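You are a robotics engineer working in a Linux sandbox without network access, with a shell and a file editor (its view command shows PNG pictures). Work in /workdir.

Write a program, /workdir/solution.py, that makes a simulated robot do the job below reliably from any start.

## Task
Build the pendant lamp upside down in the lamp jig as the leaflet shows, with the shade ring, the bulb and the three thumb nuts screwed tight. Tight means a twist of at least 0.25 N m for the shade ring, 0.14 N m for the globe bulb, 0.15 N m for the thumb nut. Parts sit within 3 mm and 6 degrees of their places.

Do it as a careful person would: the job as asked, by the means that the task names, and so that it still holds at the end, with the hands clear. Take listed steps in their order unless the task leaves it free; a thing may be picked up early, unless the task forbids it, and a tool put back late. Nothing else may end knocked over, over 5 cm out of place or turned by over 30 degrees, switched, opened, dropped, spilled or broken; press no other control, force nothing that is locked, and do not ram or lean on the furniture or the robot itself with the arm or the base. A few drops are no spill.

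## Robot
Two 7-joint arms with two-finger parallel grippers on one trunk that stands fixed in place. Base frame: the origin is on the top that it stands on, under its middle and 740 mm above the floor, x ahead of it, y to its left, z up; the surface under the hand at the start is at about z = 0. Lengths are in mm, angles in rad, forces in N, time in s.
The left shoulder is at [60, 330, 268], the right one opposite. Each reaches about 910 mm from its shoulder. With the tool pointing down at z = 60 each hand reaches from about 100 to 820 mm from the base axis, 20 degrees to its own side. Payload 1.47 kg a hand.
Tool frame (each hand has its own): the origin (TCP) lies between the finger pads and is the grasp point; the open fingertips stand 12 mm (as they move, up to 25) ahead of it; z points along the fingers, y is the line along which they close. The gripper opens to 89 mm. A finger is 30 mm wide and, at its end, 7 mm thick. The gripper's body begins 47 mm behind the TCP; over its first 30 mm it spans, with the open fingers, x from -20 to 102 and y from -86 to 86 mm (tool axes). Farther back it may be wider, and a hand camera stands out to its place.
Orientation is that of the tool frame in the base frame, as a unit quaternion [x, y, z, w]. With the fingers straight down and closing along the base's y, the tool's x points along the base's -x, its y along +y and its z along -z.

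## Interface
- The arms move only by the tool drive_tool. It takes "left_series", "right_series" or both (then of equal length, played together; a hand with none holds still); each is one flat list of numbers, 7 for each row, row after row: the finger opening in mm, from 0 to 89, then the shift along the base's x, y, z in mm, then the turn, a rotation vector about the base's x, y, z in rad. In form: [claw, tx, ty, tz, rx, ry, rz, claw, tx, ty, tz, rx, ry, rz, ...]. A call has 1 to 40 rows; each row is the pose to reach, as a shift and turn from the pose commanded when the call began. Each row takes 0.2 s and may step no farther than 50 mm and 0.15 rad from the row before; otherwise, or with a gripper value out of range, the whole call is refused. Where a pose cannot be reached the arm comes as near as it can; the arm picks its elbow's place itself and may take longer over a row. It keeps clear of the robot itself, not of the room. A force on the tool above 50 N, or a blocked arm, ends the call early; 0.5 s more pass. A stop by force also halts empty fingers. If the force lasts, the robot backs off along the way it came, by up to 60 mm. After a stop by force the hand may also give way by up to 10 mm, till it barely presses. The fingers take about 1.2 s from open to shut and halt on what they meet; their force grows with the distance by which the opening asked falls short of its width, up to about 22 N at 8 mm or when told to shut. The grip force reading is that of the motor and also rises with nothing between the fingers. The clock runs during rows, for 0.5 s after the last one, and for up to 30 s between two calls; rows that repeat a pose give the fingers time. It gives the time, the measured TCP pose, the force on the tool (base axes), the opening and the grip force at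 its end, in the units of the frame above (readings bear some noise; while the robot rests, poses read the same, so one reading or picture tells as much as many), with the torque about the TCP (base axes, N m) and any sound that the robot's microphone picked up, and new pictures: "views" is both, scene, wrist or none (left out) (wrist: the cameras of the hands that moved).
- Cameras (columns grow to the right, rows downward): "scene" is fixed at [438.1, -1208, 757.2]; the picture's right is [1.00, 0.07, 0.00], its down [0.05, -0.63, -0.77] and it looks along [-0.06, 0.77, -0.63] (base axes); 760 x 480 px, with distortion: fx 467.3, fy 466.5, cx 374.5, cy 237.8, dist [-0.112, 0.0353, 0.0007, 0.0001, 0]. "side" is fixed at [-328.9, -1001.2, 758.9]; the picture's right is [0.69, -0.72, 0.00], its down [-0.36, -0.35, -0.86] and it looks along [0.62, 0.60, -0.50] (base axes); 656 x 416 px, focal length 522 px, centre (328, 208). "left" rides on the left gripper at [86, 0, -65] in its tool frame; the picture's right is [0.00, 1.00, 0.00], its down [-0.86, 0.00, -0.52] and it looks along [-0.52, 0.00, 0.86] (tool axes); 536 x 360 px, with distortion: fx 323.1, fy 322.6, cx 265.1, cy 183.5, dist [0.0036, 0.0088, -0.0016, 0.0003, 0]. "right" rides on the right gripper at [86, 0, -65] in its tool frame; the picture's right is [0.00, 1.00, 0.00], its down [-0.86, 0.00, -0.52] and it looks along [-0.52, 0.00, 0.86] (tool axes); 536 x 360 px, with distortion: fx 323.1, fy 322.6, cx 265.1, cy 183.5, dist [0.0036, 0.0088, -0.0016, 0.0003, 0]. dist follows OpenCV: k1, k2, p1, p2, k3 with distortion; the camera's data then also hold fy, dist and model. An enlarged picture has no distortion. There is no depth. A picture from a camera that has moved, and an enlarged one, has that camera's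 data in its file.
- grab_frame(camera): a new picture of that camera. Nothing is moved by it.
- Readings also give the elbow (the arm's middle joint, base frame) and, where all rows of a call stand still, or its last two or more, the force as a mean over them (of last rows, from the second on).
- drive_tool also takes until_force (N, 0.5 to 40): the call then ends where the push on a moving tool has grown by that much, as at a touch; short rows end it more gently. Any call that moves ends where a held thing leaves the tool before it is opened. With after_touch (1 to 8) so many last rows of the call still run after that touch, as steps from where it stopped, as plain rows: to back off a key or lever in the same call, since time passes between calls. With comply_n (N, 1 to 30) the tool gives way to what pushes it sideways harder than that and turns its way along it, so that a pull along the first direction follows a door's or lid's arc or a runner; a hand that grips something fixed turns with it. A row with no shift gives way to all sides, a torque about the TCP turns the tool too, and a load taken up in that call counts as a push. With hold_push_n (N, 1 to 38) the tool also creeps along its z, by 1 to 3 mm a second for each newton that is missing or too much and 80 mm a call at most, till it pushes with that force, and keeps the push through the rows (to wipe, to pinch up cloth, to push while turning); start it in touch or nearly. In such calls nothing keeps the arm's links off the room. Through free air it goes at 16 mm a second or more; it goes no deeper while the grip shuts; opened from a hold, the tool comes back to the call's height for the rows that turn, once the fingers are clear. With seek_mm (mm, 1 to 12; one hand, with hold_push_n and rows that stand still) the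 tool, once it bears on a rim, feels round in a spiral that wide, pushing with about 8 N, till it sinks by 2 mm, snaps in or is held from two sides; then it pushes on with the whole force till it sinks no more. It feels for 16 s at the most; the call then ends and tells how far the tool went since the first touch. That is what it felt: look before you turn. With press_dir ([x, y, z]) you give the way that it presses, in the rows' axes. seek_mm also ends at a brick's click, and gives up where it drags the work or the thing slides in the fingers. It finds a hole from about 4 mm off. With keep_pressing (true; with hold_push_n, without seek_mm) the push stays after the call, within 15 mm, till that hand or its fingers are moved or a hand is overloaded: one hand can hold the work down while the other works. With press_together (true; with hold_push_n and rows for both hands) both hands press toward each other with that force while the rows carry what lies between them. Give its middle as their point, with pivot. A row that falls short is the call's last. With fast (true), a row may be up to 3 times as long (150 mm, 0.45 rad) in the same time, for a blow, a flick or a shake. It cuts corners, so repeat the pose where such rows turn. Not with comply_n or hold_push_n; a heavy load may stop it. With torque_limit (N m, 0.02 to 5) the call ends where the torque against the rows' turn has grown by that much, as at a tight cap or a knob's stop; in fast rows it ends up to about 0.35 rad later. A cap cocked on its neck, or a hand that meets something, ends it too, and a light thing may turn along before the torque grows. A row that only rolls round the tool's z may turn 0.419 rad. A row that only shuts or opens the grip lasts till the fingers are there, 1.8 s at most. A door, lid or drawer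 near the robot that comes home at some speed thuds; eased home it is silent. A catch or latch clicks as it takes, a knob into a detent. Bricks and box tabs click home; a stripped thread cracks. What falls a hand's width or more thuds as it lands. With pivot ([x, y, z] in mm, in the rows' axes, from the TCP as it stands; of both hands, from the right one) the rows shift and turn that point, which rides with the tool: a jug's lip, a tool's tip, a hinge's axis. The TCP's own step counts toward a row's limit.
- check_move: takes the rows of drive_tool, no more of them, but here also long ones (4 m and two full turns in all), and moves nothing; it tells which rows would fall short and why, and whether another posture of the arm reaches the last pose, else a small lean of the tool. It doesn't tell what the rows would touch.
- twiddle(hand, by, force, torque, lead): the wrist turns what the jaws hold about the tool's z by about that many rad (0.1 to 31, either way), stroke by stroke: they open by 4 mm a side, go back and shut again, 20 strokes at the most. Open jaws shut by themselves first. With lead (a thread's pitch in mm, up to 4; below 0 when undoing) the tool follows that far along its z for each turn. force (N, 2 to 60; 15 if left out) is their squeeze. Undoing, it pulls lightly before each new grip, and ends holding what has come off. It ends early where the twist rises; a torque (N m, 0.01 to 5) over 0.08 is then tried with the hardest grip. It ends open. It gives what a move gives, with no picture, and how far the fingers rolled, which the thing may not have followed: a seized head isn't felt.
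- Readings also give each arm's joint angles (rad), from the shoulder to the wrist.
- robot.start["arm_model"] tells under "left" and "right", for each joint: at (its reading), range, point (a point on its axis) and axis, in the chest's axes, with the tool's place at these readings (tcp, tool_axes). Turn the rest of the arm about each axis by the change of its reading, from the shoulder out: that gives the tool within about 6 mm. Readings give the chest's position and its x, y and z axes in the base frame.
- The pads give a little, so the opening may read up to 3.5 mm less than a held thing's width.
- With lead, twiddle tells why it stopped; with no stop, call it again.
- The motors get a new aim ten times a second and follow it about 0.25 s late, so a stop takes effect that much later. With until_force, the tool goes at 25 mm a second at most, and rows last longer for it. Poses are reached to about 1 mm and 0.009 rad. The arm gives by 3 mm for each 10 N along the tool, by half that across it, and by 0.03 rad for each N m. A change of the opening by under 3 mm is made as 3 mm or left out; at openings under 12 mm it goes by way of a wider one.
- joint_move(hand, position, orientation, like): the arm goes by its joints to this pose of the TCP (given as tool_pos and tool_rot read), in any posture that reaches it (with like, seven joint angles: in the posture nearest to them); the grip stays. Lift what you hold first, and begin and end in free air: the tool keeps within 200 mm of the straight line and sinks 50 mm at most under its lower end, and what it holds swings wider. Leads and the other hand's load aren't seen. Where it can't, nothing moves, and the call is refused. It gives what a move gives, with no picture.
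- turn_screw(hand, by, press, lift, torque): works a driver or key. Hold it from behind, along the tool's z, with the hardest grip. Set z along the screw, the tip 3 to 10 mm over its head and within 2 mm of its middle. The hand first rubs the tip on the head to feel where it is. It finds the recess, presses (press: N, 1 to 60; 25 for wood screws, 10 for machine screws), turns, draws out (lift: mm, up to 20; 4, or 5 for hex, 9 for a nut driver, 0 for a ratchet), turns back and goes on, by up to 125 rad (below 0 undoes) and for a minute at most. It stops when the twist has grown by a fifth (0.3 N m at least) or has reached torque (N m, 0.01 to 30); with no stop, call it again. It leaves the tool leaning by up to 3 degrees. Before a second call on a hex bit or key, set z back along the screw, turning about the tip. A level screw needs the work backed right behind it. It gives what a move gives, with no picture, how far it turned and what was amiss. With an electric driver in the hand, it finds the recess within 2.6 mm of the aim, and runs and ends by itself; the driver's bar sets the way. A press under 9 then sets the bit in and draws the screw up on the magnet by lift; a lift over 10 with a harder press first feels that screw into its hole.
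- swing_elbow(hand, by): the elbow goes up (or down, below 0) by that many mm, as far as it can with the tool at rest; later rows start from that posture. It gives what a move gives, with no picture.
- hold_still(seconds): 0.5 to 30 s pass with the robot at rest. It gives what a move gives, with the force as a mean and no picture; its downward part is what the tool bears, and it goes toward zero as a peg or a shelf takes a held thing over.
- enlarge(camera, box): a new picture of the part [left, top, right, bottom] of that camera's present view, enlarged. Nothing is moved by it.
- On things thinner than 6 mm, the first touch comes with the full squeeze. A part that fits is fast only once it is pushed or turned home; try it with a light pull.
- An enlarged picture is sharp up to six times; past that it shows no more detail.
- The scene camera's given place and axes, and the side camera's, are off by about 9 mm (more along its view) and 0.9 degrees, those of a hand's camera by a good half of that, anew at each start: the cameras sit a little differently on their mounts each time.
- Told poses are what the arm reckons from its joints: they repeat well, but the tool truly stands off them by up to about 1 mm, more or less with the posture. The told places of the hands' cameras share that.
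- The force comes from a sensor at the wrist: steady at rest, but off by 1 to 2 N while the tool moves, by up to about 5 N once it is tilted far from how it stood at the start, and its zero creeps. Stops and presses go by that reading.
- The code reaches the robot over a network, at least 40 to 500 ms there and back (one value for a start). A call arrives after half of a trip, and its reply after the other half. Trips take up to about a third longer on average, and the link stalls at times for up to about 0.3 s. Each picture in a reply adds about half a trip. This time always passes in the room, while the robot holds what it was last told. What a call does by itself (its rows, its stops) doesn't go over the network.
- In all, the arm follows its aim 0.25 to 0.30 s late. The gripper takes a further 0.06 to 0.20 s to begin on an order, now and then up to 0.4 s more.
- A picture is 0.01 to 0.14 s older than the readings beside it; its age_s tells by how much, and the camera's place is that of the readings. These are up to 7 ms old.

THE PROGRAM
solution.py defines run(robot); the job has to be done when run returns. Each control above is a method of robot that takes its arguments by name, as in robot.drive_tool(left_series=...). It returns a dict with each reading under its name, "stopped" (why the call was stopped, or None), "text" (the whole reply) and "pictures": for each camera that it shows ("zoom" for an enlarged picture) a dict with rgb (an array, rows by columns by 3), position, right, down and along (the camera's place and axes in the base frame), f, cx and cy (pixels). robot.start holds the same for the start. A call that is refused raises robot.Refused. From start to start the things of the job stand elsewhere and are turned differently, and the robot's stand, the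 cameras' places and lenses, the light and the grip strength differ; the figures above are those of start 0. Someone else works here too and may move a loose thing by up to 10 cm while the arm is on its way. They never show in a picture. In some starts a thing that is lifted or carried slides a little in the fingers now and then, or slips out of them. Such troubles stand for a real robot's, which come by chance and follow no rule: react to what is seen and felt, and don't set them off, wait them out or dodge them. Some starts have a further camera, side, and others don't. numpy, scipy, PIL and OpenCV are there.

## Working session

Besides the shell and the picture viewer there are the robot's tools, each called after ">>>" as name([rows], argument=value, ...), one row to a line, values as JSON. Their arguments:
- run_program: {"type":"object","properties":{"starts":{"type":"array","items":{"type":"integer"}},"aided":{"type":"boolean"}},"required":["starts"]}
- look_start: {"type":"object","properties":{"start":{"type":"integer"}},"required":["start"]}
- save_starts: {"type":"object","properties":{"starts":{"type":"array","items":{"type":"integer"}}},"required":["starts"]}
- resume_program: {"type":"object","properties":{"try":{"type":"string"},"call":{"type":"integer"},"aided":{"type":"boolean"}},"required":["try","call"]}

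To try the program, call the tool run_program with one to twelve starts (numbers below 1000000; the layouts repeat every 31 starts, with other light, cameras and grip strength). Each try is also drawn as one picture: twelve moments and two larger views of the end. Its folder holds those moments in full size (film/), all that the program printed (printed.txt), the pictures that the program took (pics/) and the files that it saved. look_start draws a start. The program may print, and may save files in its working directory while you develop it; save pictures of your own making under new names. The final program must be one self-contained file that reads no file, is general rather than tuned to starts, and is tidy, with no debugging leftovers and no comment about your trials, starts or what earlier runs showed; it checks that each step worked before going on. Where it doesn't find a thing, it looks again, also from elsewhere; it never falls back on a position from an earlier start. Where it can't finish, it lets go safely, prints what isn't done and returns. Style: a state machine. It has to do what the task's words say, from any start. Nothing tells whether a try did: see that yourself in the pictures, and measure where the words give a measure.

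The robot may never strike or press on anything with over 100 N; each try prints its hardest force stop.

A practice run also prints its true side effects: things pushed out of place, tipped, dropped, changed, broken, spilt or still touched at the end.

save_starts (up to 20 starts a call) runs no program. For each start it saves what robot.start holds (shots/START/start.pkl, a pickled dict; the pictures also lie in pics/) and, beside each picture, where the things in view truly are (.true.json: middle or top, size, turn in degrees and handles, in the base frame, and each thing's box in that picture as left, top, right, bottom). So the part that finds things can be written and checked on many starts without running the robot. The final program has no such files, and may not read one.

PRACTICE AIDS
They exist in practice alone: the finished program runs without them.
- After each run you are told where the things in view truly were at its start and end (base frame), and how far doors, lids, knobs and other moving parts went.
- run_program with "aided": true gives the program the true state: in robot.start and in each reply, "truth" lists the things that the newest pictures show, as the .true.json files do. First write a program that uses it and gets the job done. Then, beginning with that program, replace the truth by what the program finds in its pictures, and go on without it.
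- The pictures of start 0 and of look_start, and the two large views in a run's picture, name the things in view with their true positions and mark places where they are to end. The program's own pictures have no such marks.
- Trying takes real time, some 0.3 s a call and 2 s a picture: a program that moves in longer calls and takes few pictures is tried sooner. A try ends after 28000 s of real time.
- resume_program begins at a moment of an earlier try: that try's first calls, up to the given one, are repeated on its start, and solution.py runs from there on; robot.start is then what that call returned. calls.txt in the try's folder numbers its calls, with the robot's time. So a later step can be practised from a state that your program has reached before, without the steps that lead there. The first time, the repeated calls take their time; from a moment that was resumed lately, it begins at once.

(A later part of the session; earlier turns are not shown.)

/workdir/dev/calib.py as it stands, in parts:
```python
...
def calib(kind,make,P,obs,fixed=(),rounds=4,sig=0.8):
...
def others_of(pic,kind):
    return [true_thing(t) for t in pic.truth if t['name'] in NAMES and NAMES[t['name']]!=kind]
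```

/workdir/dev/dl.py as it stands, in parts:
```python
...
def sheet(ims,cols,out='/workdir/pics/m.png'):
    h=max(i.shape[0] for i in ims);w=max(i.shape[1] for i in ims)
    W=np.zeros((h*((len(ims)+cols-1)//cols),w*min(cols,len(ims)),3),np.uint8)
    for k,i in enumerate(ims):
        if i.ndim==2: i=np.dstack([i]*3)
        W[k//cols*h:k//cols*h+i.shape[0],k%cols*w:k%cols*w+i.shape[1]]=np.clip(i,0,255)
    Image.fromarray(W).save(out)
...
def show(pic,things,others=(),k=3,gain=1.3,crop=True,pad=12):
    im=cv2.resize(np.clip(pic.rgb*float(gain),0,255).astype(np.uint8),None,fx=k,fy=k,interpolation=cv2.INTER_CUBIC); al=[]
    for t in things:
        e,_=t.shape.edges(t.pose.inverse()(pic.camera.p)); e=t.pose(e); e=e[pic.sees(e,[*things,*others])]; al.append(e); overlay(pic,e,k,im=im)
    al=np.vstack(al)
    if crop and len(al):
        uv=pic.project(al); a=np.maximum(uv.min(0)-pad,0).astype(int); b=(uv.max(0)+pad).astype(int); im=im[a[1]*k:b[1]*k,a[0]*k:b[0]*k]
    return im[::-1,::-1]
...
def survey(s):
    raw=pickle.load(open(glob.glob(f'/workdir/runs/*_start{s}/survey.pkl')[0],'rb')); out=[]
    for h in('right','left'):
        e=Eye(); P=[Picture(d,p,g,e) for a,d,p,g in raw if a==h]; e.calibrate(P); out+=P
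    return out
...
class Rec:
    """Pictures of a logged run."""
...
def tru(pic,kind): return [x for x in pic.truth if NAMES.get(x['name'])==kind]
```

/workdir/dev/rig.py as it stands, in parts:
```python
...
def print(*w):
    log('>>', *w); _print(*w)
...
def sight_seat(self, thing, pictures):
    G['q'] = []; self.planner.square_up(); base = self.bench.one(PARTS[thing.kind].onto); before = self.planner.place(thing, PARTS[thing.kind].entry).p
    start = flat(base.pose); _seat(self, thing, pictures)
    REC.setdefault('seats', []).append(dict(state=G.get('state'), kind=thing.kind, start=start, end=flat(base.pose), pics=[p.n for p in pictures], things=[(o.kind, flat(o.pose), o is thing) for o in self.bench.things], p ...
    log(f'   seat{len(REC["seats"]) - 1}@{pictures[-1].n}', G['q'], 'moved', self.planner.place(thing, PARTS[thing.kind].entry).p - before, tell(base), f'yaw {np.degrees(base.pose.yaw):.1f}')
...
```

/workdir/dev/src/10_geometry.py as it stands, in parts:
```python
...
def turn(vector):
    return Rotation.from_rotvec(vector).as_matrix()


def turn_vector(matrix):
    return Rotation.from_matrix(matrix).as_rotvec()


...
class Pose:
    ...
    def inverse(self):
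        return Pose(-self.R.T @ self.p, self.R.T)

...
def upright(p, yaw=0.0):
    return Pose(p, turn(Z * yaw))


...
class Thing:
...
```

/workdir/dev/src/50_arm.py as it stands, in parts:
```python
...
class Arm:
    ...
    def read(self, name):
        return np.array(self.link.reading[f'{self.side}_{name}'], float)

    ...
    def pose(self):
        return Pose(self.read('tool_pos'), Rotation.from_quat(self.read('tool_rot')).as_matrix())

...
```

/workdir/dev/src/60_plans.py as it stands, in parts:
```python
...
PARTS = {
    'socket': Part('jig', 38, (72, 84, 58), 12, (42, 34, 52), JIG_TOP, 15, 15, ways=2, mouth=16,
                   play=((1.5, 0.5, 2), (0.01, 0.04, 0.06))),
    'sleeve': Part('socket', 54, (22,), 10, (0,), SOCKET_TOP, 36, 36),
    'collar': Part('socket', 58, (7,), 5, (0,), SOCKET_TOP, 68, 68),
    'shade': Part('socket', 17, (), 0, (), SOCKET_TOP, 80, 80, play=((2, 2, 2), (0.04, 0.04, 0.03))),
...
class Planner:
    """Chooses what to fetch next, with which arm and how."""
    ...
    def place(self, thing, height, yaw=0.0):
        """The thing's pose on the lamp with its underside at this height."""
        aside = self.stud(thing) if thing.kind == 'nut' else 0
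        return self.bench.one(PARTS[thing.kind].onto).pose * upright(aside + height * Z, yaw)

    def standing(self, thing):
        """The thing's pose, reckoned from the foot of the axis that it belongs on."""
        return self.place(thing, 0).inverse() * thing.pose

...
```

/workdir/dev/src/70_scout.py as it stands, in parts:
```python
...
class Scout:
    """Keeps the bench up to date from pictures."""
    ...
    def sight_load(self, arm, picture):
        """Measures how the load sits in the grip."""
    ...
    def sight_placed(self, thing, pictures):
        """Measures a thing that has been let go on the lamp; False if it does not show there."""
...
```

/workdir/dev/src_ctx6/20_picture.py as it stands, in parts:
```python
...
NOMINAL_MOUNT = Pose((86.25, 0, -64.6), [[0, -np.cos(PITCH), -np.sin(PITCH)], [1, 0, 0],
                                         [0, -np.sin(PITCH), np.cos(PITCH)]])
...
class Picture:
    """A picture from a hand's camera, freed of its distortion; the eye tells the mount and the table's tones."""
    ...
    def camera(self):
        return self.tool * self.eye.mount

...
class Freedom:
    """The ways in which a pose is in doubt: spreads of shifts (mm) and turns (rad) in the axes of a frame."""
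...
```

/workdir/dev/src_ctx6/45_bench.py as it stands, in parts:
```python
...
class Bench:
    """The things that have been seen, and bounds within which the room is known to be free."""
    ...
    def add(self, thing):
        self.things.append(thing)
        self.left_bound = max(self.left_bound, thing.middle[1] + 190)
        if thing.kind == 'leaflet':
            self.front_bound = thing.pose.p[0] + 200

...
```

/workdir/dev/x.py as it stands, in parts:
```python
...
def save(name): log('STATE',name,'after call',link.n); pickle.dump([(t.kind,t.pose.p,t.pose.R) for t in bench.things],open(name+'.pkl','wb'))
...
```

```bash
cd /workdir; python3 - <<'EOF'
import glob,json,numpy as np
from PIL import Image
fs=sorted(glob.glob('runs/026_start0/pics/*_right.png')+glob.glob('runs/026_start0/pics/*_left.png'))
for f in fs:
    d=json.load(open(f[:-4]+'.json')); print(f[-16:],np.round(d['position']))
ims=[Image.open(f).convert('RGB') for f in fs[-6:]]
W=Image.new('RGB',(536*3,720))
for k,i in enumerate(ims): W.paste(i,(k%3*536,k//3*360))
W.save('pics/m.png')
EOF
tail -40 runs/026_start0/log.txt | cut -c1-200
```

```text
cs/264_right.png [ 280. -129.  394.]
cs/266_right.png [ 558. -554.  254.]
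cs/275_right.png [398. -35. 357.]
cs/279_right.png [398. -42. 346.]
cs/285_right.png [398. -40. 323.]
cs/288_right.png [398. -40. 394.]
cs/298_right.png [ 364. -134.  290.]
cs/301_right.png [ 364. -134.  278.]
cs/312_right.png [ 410. -280.  352.]
  #22 495.5 drive r p[406.0,-123.8,255.9] F[-0.1,0.3,0.7] M[-0.1,0.05,0.01] g23.7/21.8 {'until_force': 4} stopped in row 11 (right hand): the force on the tool changed by as much as was asked; the com
   TRUE dome shade [405.0, -126.0, 143.0] yaw 149.0 tilt 2
   TRUE wire guard [401.0, -115.0, 209.0] yaw 29.0 tilt 2
   believed [ 406.42 -123.82  176.94]
  #25 497.2 drive r p[406.0,-123.8,255.9] F[0.1,0.5,0.4] M[-0.07,0.02,0.0] g38.1/0.0  
  #26 498.3 drive r p[405.5,-124.2,326.4] F[0.0,-0.2,0.0] M[0.02,0.02,0.0] g38.1/0.0  
   TRUE dome shade [405.0, -126.0, 143.0] yaw 149.0 tilt 2
   TRUE wire guard [401.0, -115.0, 209.0] yaw 29.0 tilt 2
STATE guard_on after call 28
PICK nut
  #29 501.1 joint r p[301.2,-570.6,116.5] F[0.2,-0.1,0.3] M[0.01,0.05,0.0] g38.1/0.0  
  #30 502.1 drive r p[300.8,-569.9,37.4] F[-0.1,1.0,0.3] M[-0.14,0.01,-0.01] g38.1/0.2  
  #31 503.1 drive r p[301.4,-570.7,26.7] F[0.3,0.4,0.2] M[-0.06,0.06,0.0] g38.1/0.0  
  #32 505.3 drive r p[301.4,-570.7,27.4] F[0.1,0.1,0.2] M[-0.02,0.04,0.0] g21.5/21.8  
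  #33 506.9 drive r p[301.6,-571.0,87.1] F[0.4,-0.1,0.1] M[0.01,0.07,0.0] g21.5/21.5  
  #34 509.3 joint r p[350.6,-221.2,245.7] F[0.3,0.1,0.1] M[-0.01,0.04,0.0] g21.5/21.3  
  #35 510.3 drive r p[350.0,-221.7,227.2] F[0.5,0.0,0.1] M[-0.01,0.08,0.0] g21.5/21.5  
  #36 511.9 drive r p[349.5,-220.6,225.7] F[0.2,0.1,0.0] M[-0.02,0.04,-0.01] g21.5/21.5  
  #38 514.1 drive r p[349.7,-220.8,214.5] F[0.4,0.0,0.4] M[-0.06,0.02,-0.02] g21.1/20.7 {'until_force': 3} stopped in row 7 (right hand): the force on the tool changed by as much as was asked; the com
   TRUE dome shade [405.0, -127.0, 143.0] yaw 150.0 tilt 2
   TRUE thumb nut [350.0, -221.0, 196.0] yaw 93.0 tilt 2
   TRUE thumb nut [319.0, -385.0, 8.0] yaw 21.0 tilt 0
   TRUE thumb nut [231.0, -530.0, 8.0] yaw 53.0 tilt 0
  #41 577.6 twidd r p[349.2,-220.7,209.5] F[0.4,0.2,0.6] M[-0.04,0.06,0.0] g32.6/0.0 {'by': 30, 'force': 15, 'torque': 0.22, 'lead': 2} fingers rolled: 20.246 / strokes: 7
   TRUE dome shade [405.0, -127.0, 142.0] yaw 150.0 tilt 1
   TRUE thumb nut [350.0, -221.0, 191.0] yaw 24.0 tilt 1
   TRUE thumb nut [319.0, -385.0, 8.0] yaw 21.0 tilt 0
   TRUE thumb nut [231.0, -530.0, 8.0] yaw 53.0 tilt 0
  #43 638.0 twidd r p[349.0,-219.5,207.8] F[0.1,-0.1,0.8] M[0.0,0.02,-0.01] g31.4/0.0 {'by': 30, 'force': 15, 'torque': 0.22, 'lead': 2} fingers rolled: 13.614 / strokes: 7
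   TRUE dome shade [405.0, -127.0, 142.0] yaw 149.0 tilt 1
   TRUE thumb nut [349.0, -221.0, 189.0] yaw -43.0 tilt 1
   TRUE thumb nut [319.0, -385.0, 8.0] yaw 21.0 tilt 0
   TRUE thumb nut [231.0, -530.0, 8.0] yaw 53.0 tilt 0
  #45 672.1 twidd r p[347.5,-219.4,207.3] F[0.3,-0.2,0.2] M[0.02,0.04,0.0] g31.4/0.1 {'by': 30, 'force': 15, 'torque': 0.22, 'lead': 2} fingers rolled: 4.485 / strokes: 4 / stopped: the twist at the w
   TRUE dome shade [405.0, -127.0, 142.0] yaw 148.0 tilt 1
   TRUE thumb nut [348.0, -220.0, 189.0] yaw 67.0 tilt 1
   TRUE thumb nut [319.0, -385.0, 8.0] yaw 21.0 tilt 0
   TRUE thumb nut [231.0, -530.0, 8.0] yaw 53.0 tilt 0
  #47 673.2 drive r p[347.7,-219.5,286.8] F[0.3,0.1,0.3] M[-0.02,0.04,0.0] g12.6/0.1  
STATE nut_on after call 48
```

View /workdir/pics/m.png

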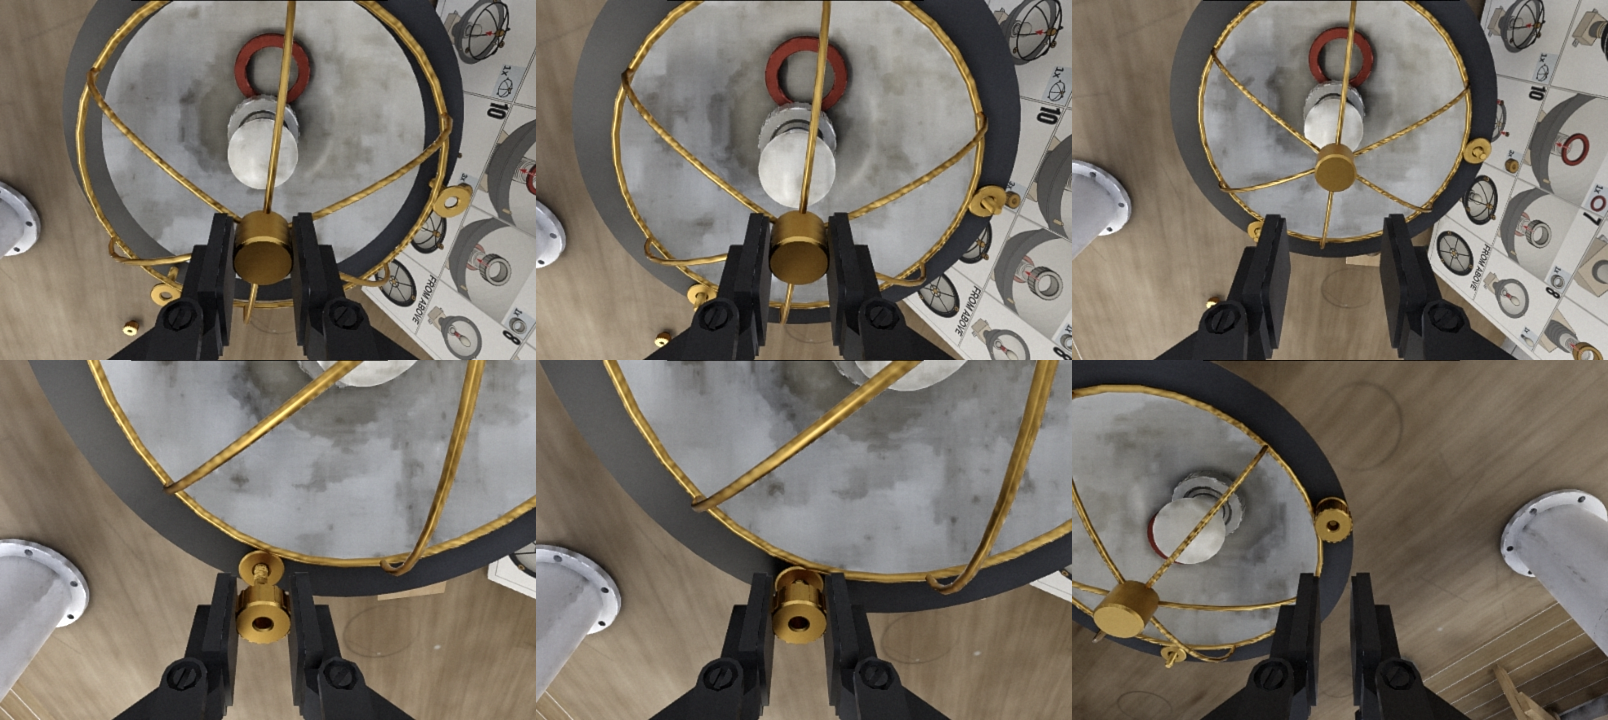

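```bash
cd /workdir; cat > /tmp/d3.py <<'EOF'
exec(open('/workdir/dev/dl.py').read())
eye=[p.eye for p in survey(0)][0]
def pic(n,gap):
    d=json.load(open(f'/workdir/runs/026_start0/pics/{n}_right.json')); d['rgb']=np.array(Image.open(f'/workdir/runs/026_start0/pics/{n}_right.png').convert('RGB'))
    told=Pose(d['position'],turn(turn_vector(np.column_stack([d['right'],d['down'],d['along']]))))
    return Picture(d,(told*NOMINAL_MOUNT.inverse()).p,gap,eye)
_fit=fit
def fit(*a):
    r=_fit(*a); print('   fit',a[0].kind,round(r[1],2),r[2],r[0].p,np.degrees(r[0].tilt).round(1),np.degrees(r[0].yaw).round(1)); return r
ims=[]
for dyaw in (0,2.5,-2.5):
    b=Bench(); pl=Planner(b,[]); sc=Scout(b,pl)
    b.add(Thing('jig',upright((405,-130,0),np.pi/2)))
    for k in PARTS:
        t=Thing(k,Pose()); b.add(t)
        if k!='nut': t.pose=pl.place(t,PARTS[k].seat,np.radians(239+dyaw-90) if k=='shade' else 0); pl.mounted.append(t)
    nut=t; P=[]
    class A: pass
    a=A(); a.load=nut; a.gap=21.5
    for n in (298,301):
        p=pic(n,21.5); P.append(p)
        if n==298: nut.pose=upright(p.tool.p-Z*27); a.grasp=p.tool.inverse()*nut.pose
        sc.sight_load(a,p); sc.sight_seat(nut,P); print(n,'tool',p.tool.p,'nut',nut.pose.p,'stud',pl.place(nut,14).p)
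        if not dyaw: ims.append(show(p,[nut,Thing('stud',pl.place(nut,0))],k=6))
    p=pic(312,12.6); nut.pose=pl.place(nut,4)
    print(sc.sight_placed(nut,[p]),pl.standing(nut).p,nut.pose.p)
    if not dyaw: ims.append(show(p,[nut],k=8))
sheet(ims,3)
EOF
python3 /tmp/d3.py
```

```text
   fit nut 0.64 105 [ 350.83 -220.6   198.18] 0.2 -0.0
   fit nut 0.64 105 [ 350.85 -220.7   198.06] 0.2 -0.0
   fit nut 0.64 105 [ 350.81 -220.7   198.01] 0.2 0.0
   fit guard 0.56 265 [ 407.24 -127.25  175.96] 0.2 -121.2
   fit stud 0.49 70 [ 350.15 -220.7   176.  ] 0.2 -121.2
298 tool [ 350.93 -220.2   225.67] nut [ 350.83 -220.6   198.18] stud [ 350.13 -220.65  190.  ]
   fit nut 0.65 105 [ 351.3  -220.34  187.57] 1.1 -0.0
   fit nut 0.65 105 [ 351.43 -219.95  187.87] 0.7 -0.0
   fit nut 0.65 105 [ 351.41 -219.99  187.83] 0.7 -0.0
   fit guard 0.56 425 [ 406.75 -124.83  176.14] 2.0 -120.7
   fit stud 0.56 35 [ 349.77 -223.53  174.65] 0.0 -121.2
301 tool [ 351.29 -220.31  214.58] nut [ 351.3  -220.34  187.57] stud [ 348.06 -224.12  189.  ]
   fit guard 0.59 431 [ 407.76 -125.71  175.62] 1.4 -121.5
   fit stud 0.14 35 [ 347.02 -224.29  175.12] 0.0 -121.2
   fit nut 0.63 141 [ 351.45 -220.88  185.69] 0.4 -121.2
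   fit nut 0.64 143 [ 351.72 -220.81  186.77] 2.3 -121.2
   fit nut 0.65 145 [ 351.76 -220.78  186.83] 2.6 -121.2
False [-4.52  1.22 10.69] [ 351.45 -220.88  185.69]
   fit nut 0.64 105 [ 350.83 -220.6   198.18] 0.2 -0.0
   fit nut 0.64 105 [ 350.85 -220.7   198.06] 0.2 -0.0
   fit nut 0.64 105 [ 350.81 -220.7   198.01] 0.2 0.0
   fit guard 0.54 277 [ 407.1  -127.06  176.32] 0.1 -121.0
   fit stud 0.49 70 [ 350.2 -220.6  176.1] 0.1 -121.0
298 tool [ 350.93 -220.2   225.67] nut [ 350.83 -220.6   198.18] stud [ 350.17 -220.58  190.1 ]
   fit nut 0.65 105 [ 351.3  -220.34  187.57] 1.1 -0.0
   fit nut 0.65 105 [ 351.43 -219.95  187.87] 0.7 -0.0
   fit nut 0.65 105 [ 351.41 -219.99  187.83] 0.7 -0.0
   fit guard 0.54 432 [ 406.84 -125.7   176.09] 1.4 -120.7
   fit stud 0.58 39 [ 350.86 -223.22  174.61] 0.0 -121.0
301 tool [ 351.29 -220.31  214.58] nut [ 351.3  -220.34  187.57] stud [ 348.28 -224.25  189.  ]
   fit guard 0.58 446 [ 407.81 -125.94  175.87] 1.4 -121.5
   fit stud 0.13 36 [ 347.7  -224.1   175.11] 0.0 -121.0
   fit nut 0.64 142 [ 351.53 -221.07  186.15] 0.1 -121.0
   fit nut 0.62 143 [ 352.28 -221.1   187.72] 3.0 -121.1
   fit nut 0.64 145 [ 352.07 -220.9   187.38] 3.1 -121.1
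False [-4.4   1.14 11.15] [ 351.53 -221.07  186.15]
   fit nut 0.64 105 [ 350.83 -220.6   198.18] 0.2 -0.0
   fit nut 0.64 105 [ 350.85 -220.7   198.06] 0.2 -0.0
   fit nut 0.64 105 [ 350.81 -220.7   198.01] 0.2 0.0
   fit guard 0.55 268 [ 407.15 -127.13  176.36] 0.1 -121.1
   fit stud 0.49 69 [ 350.19 -220.64  176.07] 0.1 -121.1
298 tool [ 350.93 -220.2   225.67] nut [ 350.83 -220.6   198.18] stud [ 350.16 -220.63  190.07]
   fit nut 0.65 105 [ 351.3  -220.34  187.57] 1.1 -0.0
   fit nut 0.65 105 [ 351.43 -219.95  187.87] 0.7 -0.0
   fit nut 0.65 105 [ 351.41 -219.99  187.83] 0.7 -0.0
   fit guard 0.49 431 [ 406.76 -126.46  176.52] 0.6 -120.0
   fit stud 0.58 39 [ 350.68 -220.25  176.69] 0.6 -120.0
301 tool [ 351.29 -220.31  214.58] nut [ 351.3  -220.34  187.57] stud [ 351.7  -221.64  190.88]
   fit guard 0.59 436 [ 407.79 -125.83  175.78] 1.3 -121.5
   fit stud 0.14 20 [ 349.6  -225.44  175.06] 0.0 -120.0
   fit nut 0.28 142 [ 351.29 -224.91  176.17] 0.6 -120.0
   fit nut 0.64 142 [ 352.3  -221.05  187.3 ] 2.7 -120.0
   fit nut 0.64 143 [ 352.22 -220.98  187.23] 2.7 -120.0
False [-4.82 -0.27 12.23] [ 352.22 -220.98  187.23]
```

View /workdir/pics/m.png

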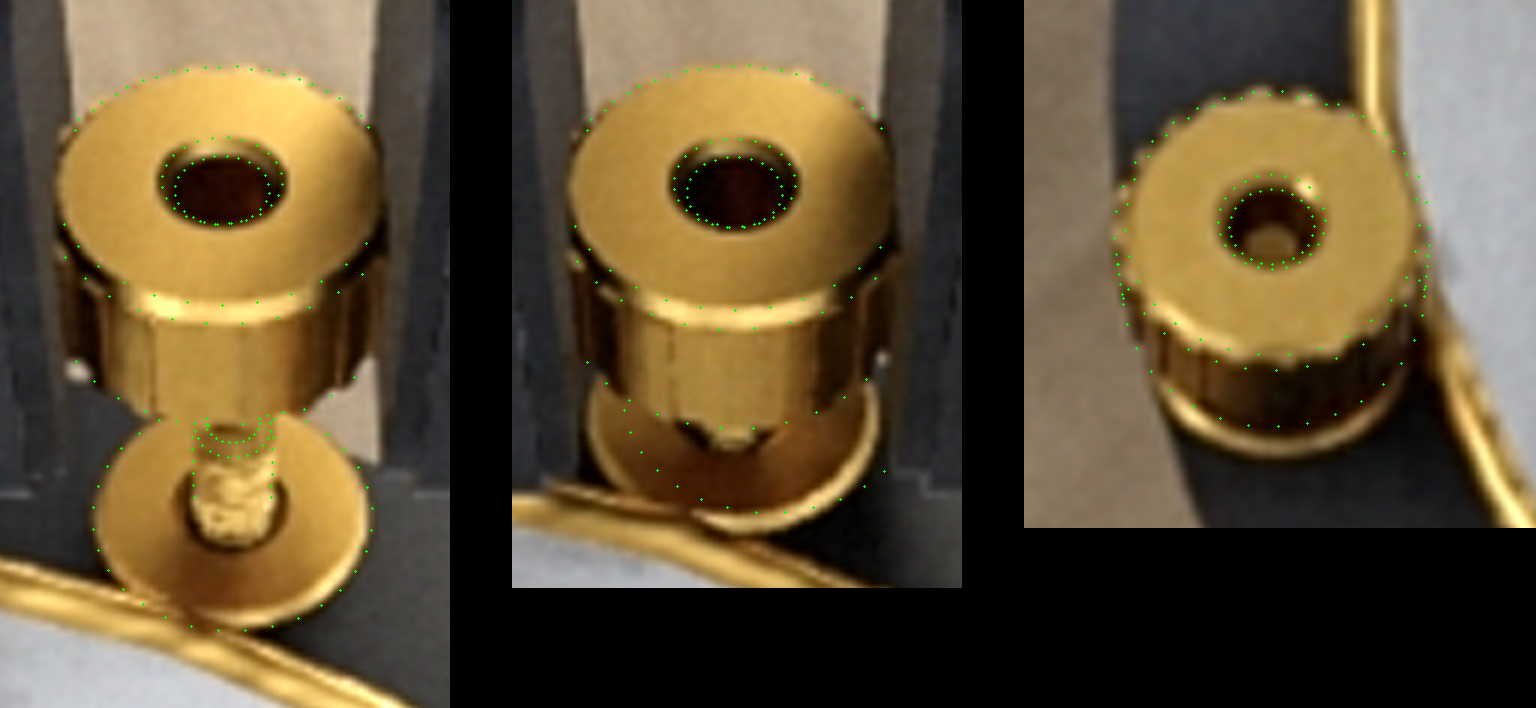

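```bash
cd /workdir; cat dev/calib.py; sed -n 60,90p dev/dl.py; grep -h "sight@.* nut" runs/030_start*/log.txt | cut -c1-170 | head -40
```

```text
# joint least squares of shape parameters and poses on recorded pictures
exec(open('/workdir/dev/dl.py').read())
def calib(kind,make,P,obs,fixed=(),rounds=4,sig=0.8):
    names=[k for k in P if k not in fixed]; P=dict(P); poses=[o[1] for o in obs]
    for it in range(rounds):
        sh=make(**P); per=[make(**{**P,k:P[k]+0.013}) for k in names]; rows=[];rhs=[];info=[]
        n=len(names)+6*len(obs)
        for i,(pic,_,others,centre) in enumerate(obs):
            pose=poses[i]; eye=pose.inverse()(pic.camera.p); L,T=sh.edges(eye)
            seen=pic.sees(pose(L),[Thing(kind,pose,sh),*others]); uv=pic.project(pose(L))
            al=unit(pic.project(pose(L+0.1*T))-uv); ac=al[:,::-1]*(1,-1); reach=2.5 if it==0 else 1.5
            off=np.arange(-reach,reach+.01,0.25); lines=uv[:,None]+off[:,None]*ac[:,None]
            g=np.linalg.norm(sample(pic.tones,lines+0.5*ac[:,None])-sample(pic.tones,lines-0.5*ac[:,None]),axis=-1)
            k=g.argmax(1); ok=seen&(k>0)&(k<len(off)-1)&(g.max(1)>0.05)
            w=np.maximum(g-0.8*g.max(1,keepdims=True),0)+1e-9; d=w@off/w.sum(1)
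            J=np.zeros((len(L),n))
            for j,s2 in enumerate(per):
                L2=s2.edges(eye)[0]
                if L2.shape==L.shape: J[:,j]=((pic.project(pose(L2))-uv)*ac).sum(1)/0.013
            c=pose(sh.middle); b=len(names)+6*i
            for j,e in enumerate(np.eye(3)):
                J[:,b+j]=((pic.project(pose(L)+0.05*e)-uv)*ac).sum(1)/0.05
                J[:,b+3+j]=((pic.project(pose.turned(turn(e*0.001),c)(L))-uv)*ac).sum(1)/0.001
            wt=1/np.sqrt(1+(d/0.7)**2)/0.9
            rows.append((J*wt[:,None])[ok]); rhs.append((d*wt)[ok]); info.append((ok.sum(),round(float(np.abs(d[ok]).mean()),2)))
            pr=np.zeros((6,n)); pr[:3,b:b+3]=np.eye(3)/sig; pr[3:,b+3:b+6]=np.eye(3)/0.02
            ctr=pose((0,0,sh.hull[:,2].max()/2))
            rows.append(pr); rhs.append(np.r_[(centre-ctr)/sig,turn_vector(obs[i][1].R@pose.R.T)/0.02])
        rows.append(np.eye(len(names),n)/1.5); rhs.append(np.zeros(len(names)))
        A=np.vstack(rows); x=np.linalg.lstsq(A,np.concatenate(rhs),rcond=None)[0]
        for j,k in enumerate(names): P[k]+=x[j]
        for i in range(len(obs)):
            b=len(names)+6*i; poses[i]=poses[i].turned(turn(x[b+3:b+6]),poses[i](sh.middle)).shifted(x[b:b+3])
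    sd=np.sqrt(np.diag(np.linalg.inv(A.T@A)))
    print({k:f'{P[k]:.2f}±{sd[j]:.2f}' for j,k in enumerate(names)}); 
    err=np.array([p((0,0,sh.hull[:,2].max()/2))-o[3] for p,o in zip(poses,obs)]); print('err mean',err.mean(0),'sd',err.std(0),'res',np.mean([i[1] for i in info]),len(obs))
    return P,poses
def truth_pose(kind,t):
    th=true_thing(dict(t,tilt=t['tilt'] if t['tilt']>20 else 0)); return th.pose
def others_of(pic,kind):
    return [true_thing(t) for t in pic.truth if t['name'] in NAMES and NAMES[t['name']]!=kind]
    def pic(s,n):
        side,d,p,gap,tr=s.r['pics'][n]; f=s.files[n]
        P=Picture(dict(d,rgb=np.array(Image.open(f).convert('RGB'))),p,gap,s.eyes[side]); P.n=n; P.truth=tr; return P
    def fit(s,k):
        f=s.r['fits'][k]; return f,Thing(f['kind'],Pose(*f['end'])),[s.pic(n) for n in f['pics']],[Thing(a,Pose(*b)) for a,b in f['others']]
def tru(pic,kind): return [x for x in pic.truth if NAMES.get(x['name'])==kind]
   sight@474 40 [(0.64, 286)] moved [ 0.6  0.1 -0. ] nut [ 319.8 -385.4   -1.4] tilt 0.0 ERR [ 0.8 -0.4 -1.4] truetilt 0 
   sight@474 40 [(0.66, 446)] moved [-0.7  0.1 -0.2] nut [ 345.  -130.8   -1.5] tilt 0.0 ERR [ 0.   0.2 -1.5] truetilt 0 
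   sight@474 40 [(0.67, 280)] moved [-0.4  0.5  0.1] nut [ 482.6 -175.1   -1.7] tilt 0.0 ERR [-0.4  0.9 -1.7] truetilt 0 
   sight@536 150 [(0.64, 142)] moved [ 0.9 -0.4  0.6] nut [ 345.9 -131.2   -0.8] tilt 0.0 ERR [ 0.9 -0.2 -0.8] truetilt 0 
   sight@551 100 [(0.65, 142)] moved [-1.6 -1.   0.3] nut [218.4 -17.9   0.3] tilt 0.0 ERR [-0.6  0.1  0.3] truetilt 0 
   sight@556 150 [(0.66, 142)] moved [-1.3 -1.3  0. ] nut [ 481.3 -176.4   -1.7] tilt 0.0 ERR [-1.7 -0.4 -1.7] truetilt 0 
   sight@568 100 [(0.65, 141)] moved [ 1.   0.8 -0.3] nut [461.   83.9  -0.3] tilt 0.0 ERR [-0.  -0.1 -0.3] truetilt 0 
   sight@155 150 [(0.57, 141)] moved [-1.1  0.8  0.4] nut [ 529.6 -135.6   -0.4] tilt 0.0 ERR [ 0.6  0.4 -0.4] truetilt 0 
   sight@168 100 [(0.59, 141)] moved [-0.3 -0.8  0.1] nut [339.7  97.5   0.1] tilt 0.0 ERR [-0.3 -0.5  0.1] truetilt 0 
   sight@192 150 [(0.61, 142)] moved [-1.3  1.  -0.3] nut [277.4 -89.   -0.1] tilt 0.0 ERR [-0.6 -0.  -0.1] truetilt 0 
   sight@205 100 [(0.61, 142)] moved [ 0.3  0.4 -0.3] nut [220.3  -0.6  -0.3] tilt 0.0 ERR [-0.7 -0.6 -0.3] truetilt 0 
   sight@225 150 [(0.61, 142)] moved [-0.2 -0.6  0.3] nut [433.2   7.8   0.1] tilt 0.0 ERR [ 0.2 -0.2  0.1] truetilt 0 
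   sight@238 100 [(0.61, 142)] moved [0.1 0.1 0.4] nut [440.1  91.3   0.4] tilt 0.0 ERR [-0.9  0.3  0.4] truetilt 0 
   sight@85 40 [(0.68, 428)] moved [-0.1  0.1 -0.2] nut [ 191.6 -101.2   -0.5] tilt 0.0 ERR [ 0.6  0.8 -0.5] truetilt 0 
   sight@85 40 [(0.71, 446)] moved [ 0.2  0.1 -0.4] nut [ 470.8 -185.5   -1.5] tilt 0.0 ERR [-0.2 -1.5 -1.5] truetilt 0 
   sight@85 40 [(0.67, 440)] moved [-0.1 -0.1  0.1] nut [ 330.9 -143.1   -1.8] tilt 0.0 ERR [-0.1 -0.1 -1.8] truetilt 0 
   sight@156 150 [(0.65, 142)] moved [-1.4  0.1  0.2] nut [ 469.5 -185.4   -1.4] tilt 0.0 ERR [-1.5 -1.4 -1.4] truetilt 0 
   sight@171 100 [(0.6, 143)] moved [ 1.8 -1.6 -0.1] nut [ 381.8 -361.8   -0.1] tilt 0.0 ERR [-0.2 -0.8 -0.1] truetilt 0 
   sight@174 150 [(0.63, 143)] moved [ 0.1 -0.4  0.7] nut [ 331.  -143.4   -1.1] tilt 0.0 ERR [-0.  -0.4 -1.1] truetilt 0 
   sight@187 100 [(0.61, 142)] moved [-0.7  0.6  0.1] nut [199.3 -19.5   0.1] tilt 0.0 ERR [-0.7 -0.5  0.1] truetilt 0 
   sight@648 40 [(0.67, 292)] moved [-0.4 -0.5 -0.4] nut [ 191.2 -101.8   -0.9] tilt 0.0 ERR [ 0.2  0.2 -0.9] truetilt 0 
   sight@648 40 [(0.66, 289)] moved [-1.1 -0.8 -0.4] nut [ 380.7 -362.5   -0.5] tilt 0.0 ERR [-1.3 -1.5 -0.5] truetilt 0 
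   sight@648 40 [(0.68, 285)] moved [ 0.5  0.  -1.2] nut [199.8 -19.5  -1.1] tilt 0.0 ERR [-0.2 -0.5 -1.1] truetilt 0 
   sight@657 40 [(0.68, 277)] moved [-0.3  0.2 -0.4] nut [ 380.4 -362.4   -0.9] tilt 0.0 ERR [-1.6 -1.4 -0.9] truetilt 0 
   sight@666 40 [(0.69, 446)] moved [-0.5 -0.1 -0.8] nut [ 190.7 -101.8   -1.7] tilt 0.0 ERR [-0.3  0.2 -1.7] truetilt 0 
   sight@666 40 [(0.62, 203)] moved [ 0.  -0.8 -0.4] nut [ 380.4 -363.2   -1.2] tilt 0.0 ERR [-1.6 -2.2 -1.2] truetilt 0 
   sight@666 40 [(0.69, 284)] moved [ 0.   0.1 -0.2] nut [199.9 -19.4  -1.3] tilt 0.0 ERR [-0.1 -0.4 -1.3] truetilt 0 
   sight@684 40 [(0.71, 449)] moved [ 0.5  1.3 -1.1] nut [ 380.9 -361.9   -2.3] tilt 0.0 ERR [-1.1 -0.9 -2.3] truetilt 0 
   sight@693 40 [(0.67, 286)] moved [-0.2 -0.1 -0.1] nut [ 190.5 -101.9   -1.9] tilt 0.0 ERR [-0.5  0.1 -1.9] truetilt 0 
   sight@693 40 [(0.7, 299)] moved [-0.5 -0.5 -0.2] nut [199.4 -19.9  -1.5] tilt 0.0 ERR [-0.6 -0.9 -1.5] truetilt 0 
   sight@702 40 [(0.69, 370)] moved [ 0.3 -0.6  0.2] nut [ 381.2 -362.5   -2.1] tilt 0.0 ERR [-0.8 -1.5 -2.1] truetilt 0 
   sight@731 40 [(0.64, 427)] moved [ 0.6  1.6 -0.5] nut [ 381.8 -361.    -2.6] tilt 0.0 ERR [-0.2  0.  -2.6] truetilt 0 
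   sight@740 40 [(0.63, 286)] moved [ 1.4  0.1 -0.6] nut [ 383.3 -360.9   -3.2] tilt 0.0 ERR [ 1.3  0.1 -3.2] truetilt 0 
   sight@56 40 [(0.66, 456)] moved [ 0.6 -0.  -0. ] nut [ 310.  -230.9   -0.7] tilt 0.0 ERR [ 0.   0.1 -0.7] truetilt 0 
   sight@56 40 [(0.64, 429)] moved [ 0.6  0.6 -0.3] nut [476.8   3.3  -1.5] tilt 0.0 ERR [ 0.8  0.3 -1.5] truetilt 0 
   sight@56 40 [(0.67, 285)] moved [ 0.4  0.4 -0.1] nut [255.3 -30.9  -0.3] tilt 0.0 ERR [ 0.3  0.1 -0.3] truetilt 0 
   sight@77 40 [(0.67, 456)] moved [-0.   0.1  0.1] nut [ 310.  -230.8   -0.6] tilt 0.0 ERR [-0.   0.2 -0.6] truetilt 0 
   sight@77 40 [(0.65, 429)] moved [-0.1 -0.1  0.1] nut [476.7   3.1  -1.4] tilt 0.0 ERR [ 0.7  0.1 -1.4] truetilt 0 
   sight@77 40 [(0.68, 285)] moved [-0.2  0.3 -0.3] nut [255.1 -30.6  -0.6] tilt 0.0 ERR [ 0.1  0.4 -0.6] truetilt 0 
   sight@169 40 [(0.65, 382)] moved [-0.4  0.1 -0.6] nut [ 309.6 -230.7   -1.2] tilt 0.0 ERR [-0.4  0.3 -1.2] truetilt 0 
```

```bash
cd /workdir; cat > /tmp/d4.py <<'EOF'
exec(open('/workdir/dev/calib.py').read())
import re
obs=[]
for f in sorted(glob.glob('/workdir/runs/030_start*/log.txt')):
    ns=[(int(m.group(1)),np.array(m.group(2).split(),float)) for m in re.finditer(r'sight@(\d+) 1[05]0 .* nut \[([^\]]*)\]',open(f).read())]
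    if not ns: continue
    R=Rec(f.split('/')[-2])
    for n,p in ns:
        pic=R.pic(n); ts=tru(pic,'nut')
        if not ts: continue
        t=min(ts,key=lambda t:np.linalg.norm(np.array(t['centre'][:2])-p[:2]))
        if t['tilt']>3: continue
        obs.append((pic,upright(p),others_of(pic,'nut'),np.array(t['centre'],float)))
print(len(obs))
ims=[show(o[0],[Thing('nut',o[1])],k=7,pad=6) for o in obs[:18]]; sheet(ims,6)
zs=[]
for pic,pose,others,c in obs:
    t=Thing('nut',pose); p,q,n=fit(t,[pic],Freedom(pose,(4,4,8)),others); zs.append([*(p.p+8*Z-c),q,np.linalg.norm(pic.camera.p-c),np.linalg.norm(pic.camera.p-p.p-8*Z)/np.linalg.norm(pic.camera.p-c)])
print(np.array(zs))
pickle.dump([(o[0].n,o[1].p) for o in obs],open('/tmp/nutobs.pkl','wb'))
EOF
python3 /tmp/d4.py
```

```text
30
[[  0.05  -0.2    0.06   0.63 194.27   1.  ]
 [ -1.3   -0.28   1.1    0.65 194.08   0.99]
 [ -1.58  -0.39  -1.51   0.66 186.7    1.01]
 [ -0.5   -0.27  -1.27   0.65 186.08   1.01]
 [ -0.03   0.09   0.85   0.57 189.9    1.  ]
 [ -1.01  -0.85   1.49   0.6  190.61   0.99]
 [ -1.22  -0.15  -1.2    0.61 183.18   1.01]
 [ -1.14  -0.86  -1.25   0.61 181.87   1.01]
 [ -0.67  -0.95   2.31   0.6  183.7    0.99]
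 [ -1.26  -0.34   1.85   0.61 183.08   0.99]
 [ -0.71  -1.64   0.23   0.66 187.4    1.  ]
 [ -0.18  -0.75  -0.09   0.6  187.12   1.  ]
 [ -0.72  -0.22  -0.34   0.63 193.72   1.  ]
 [ -1.02  -0.17   0.64   0.6  194.35   1.  ]
 [ -0.66  -0.19  -1.14   0.63 183.75   1.01]
 [ -0.48  -0.71  -1.01   0.62 184.13   1.01]
 [  0.68  -1.04   1.66   0.6  181.58   0.99]
 [  0.68   0.2   -1.92   0.58 182.19   1.01]
 [ -4.81  -1.66   2.49   0.6  181.1    0.97]
 [ -4.32  -2.87   1.91   0.61 185.93   0.97]
 [ -3.77  -3.21   5.41   0.59 175.64   0.96]
 [ -3.82  -2.49   1.52   0.56 177.25   0.98]
 [  1.6   -1.47   3.1    0.64 196.18   0.98]
 [ -0.25  -0.05  -0.4    0.59 195.45   1.  ]
 [ -1.46  -0.67   1.33   0.62 201.35   0.99]
 [ -0.02  -0.46  -0.59   0.58 201.72   1.  ]
 [ -0.36  -1.23   0.78   0.58 186.93   0.99]
 [  0.28   0.64  -0.16   0.58 186.79   1.  ]
 [  0.45  -0.2   -0.8    0.58 171.89   1.  ]
 [ -0.49   0.11  -0.79   0.65 171.98   1.  ]]
```

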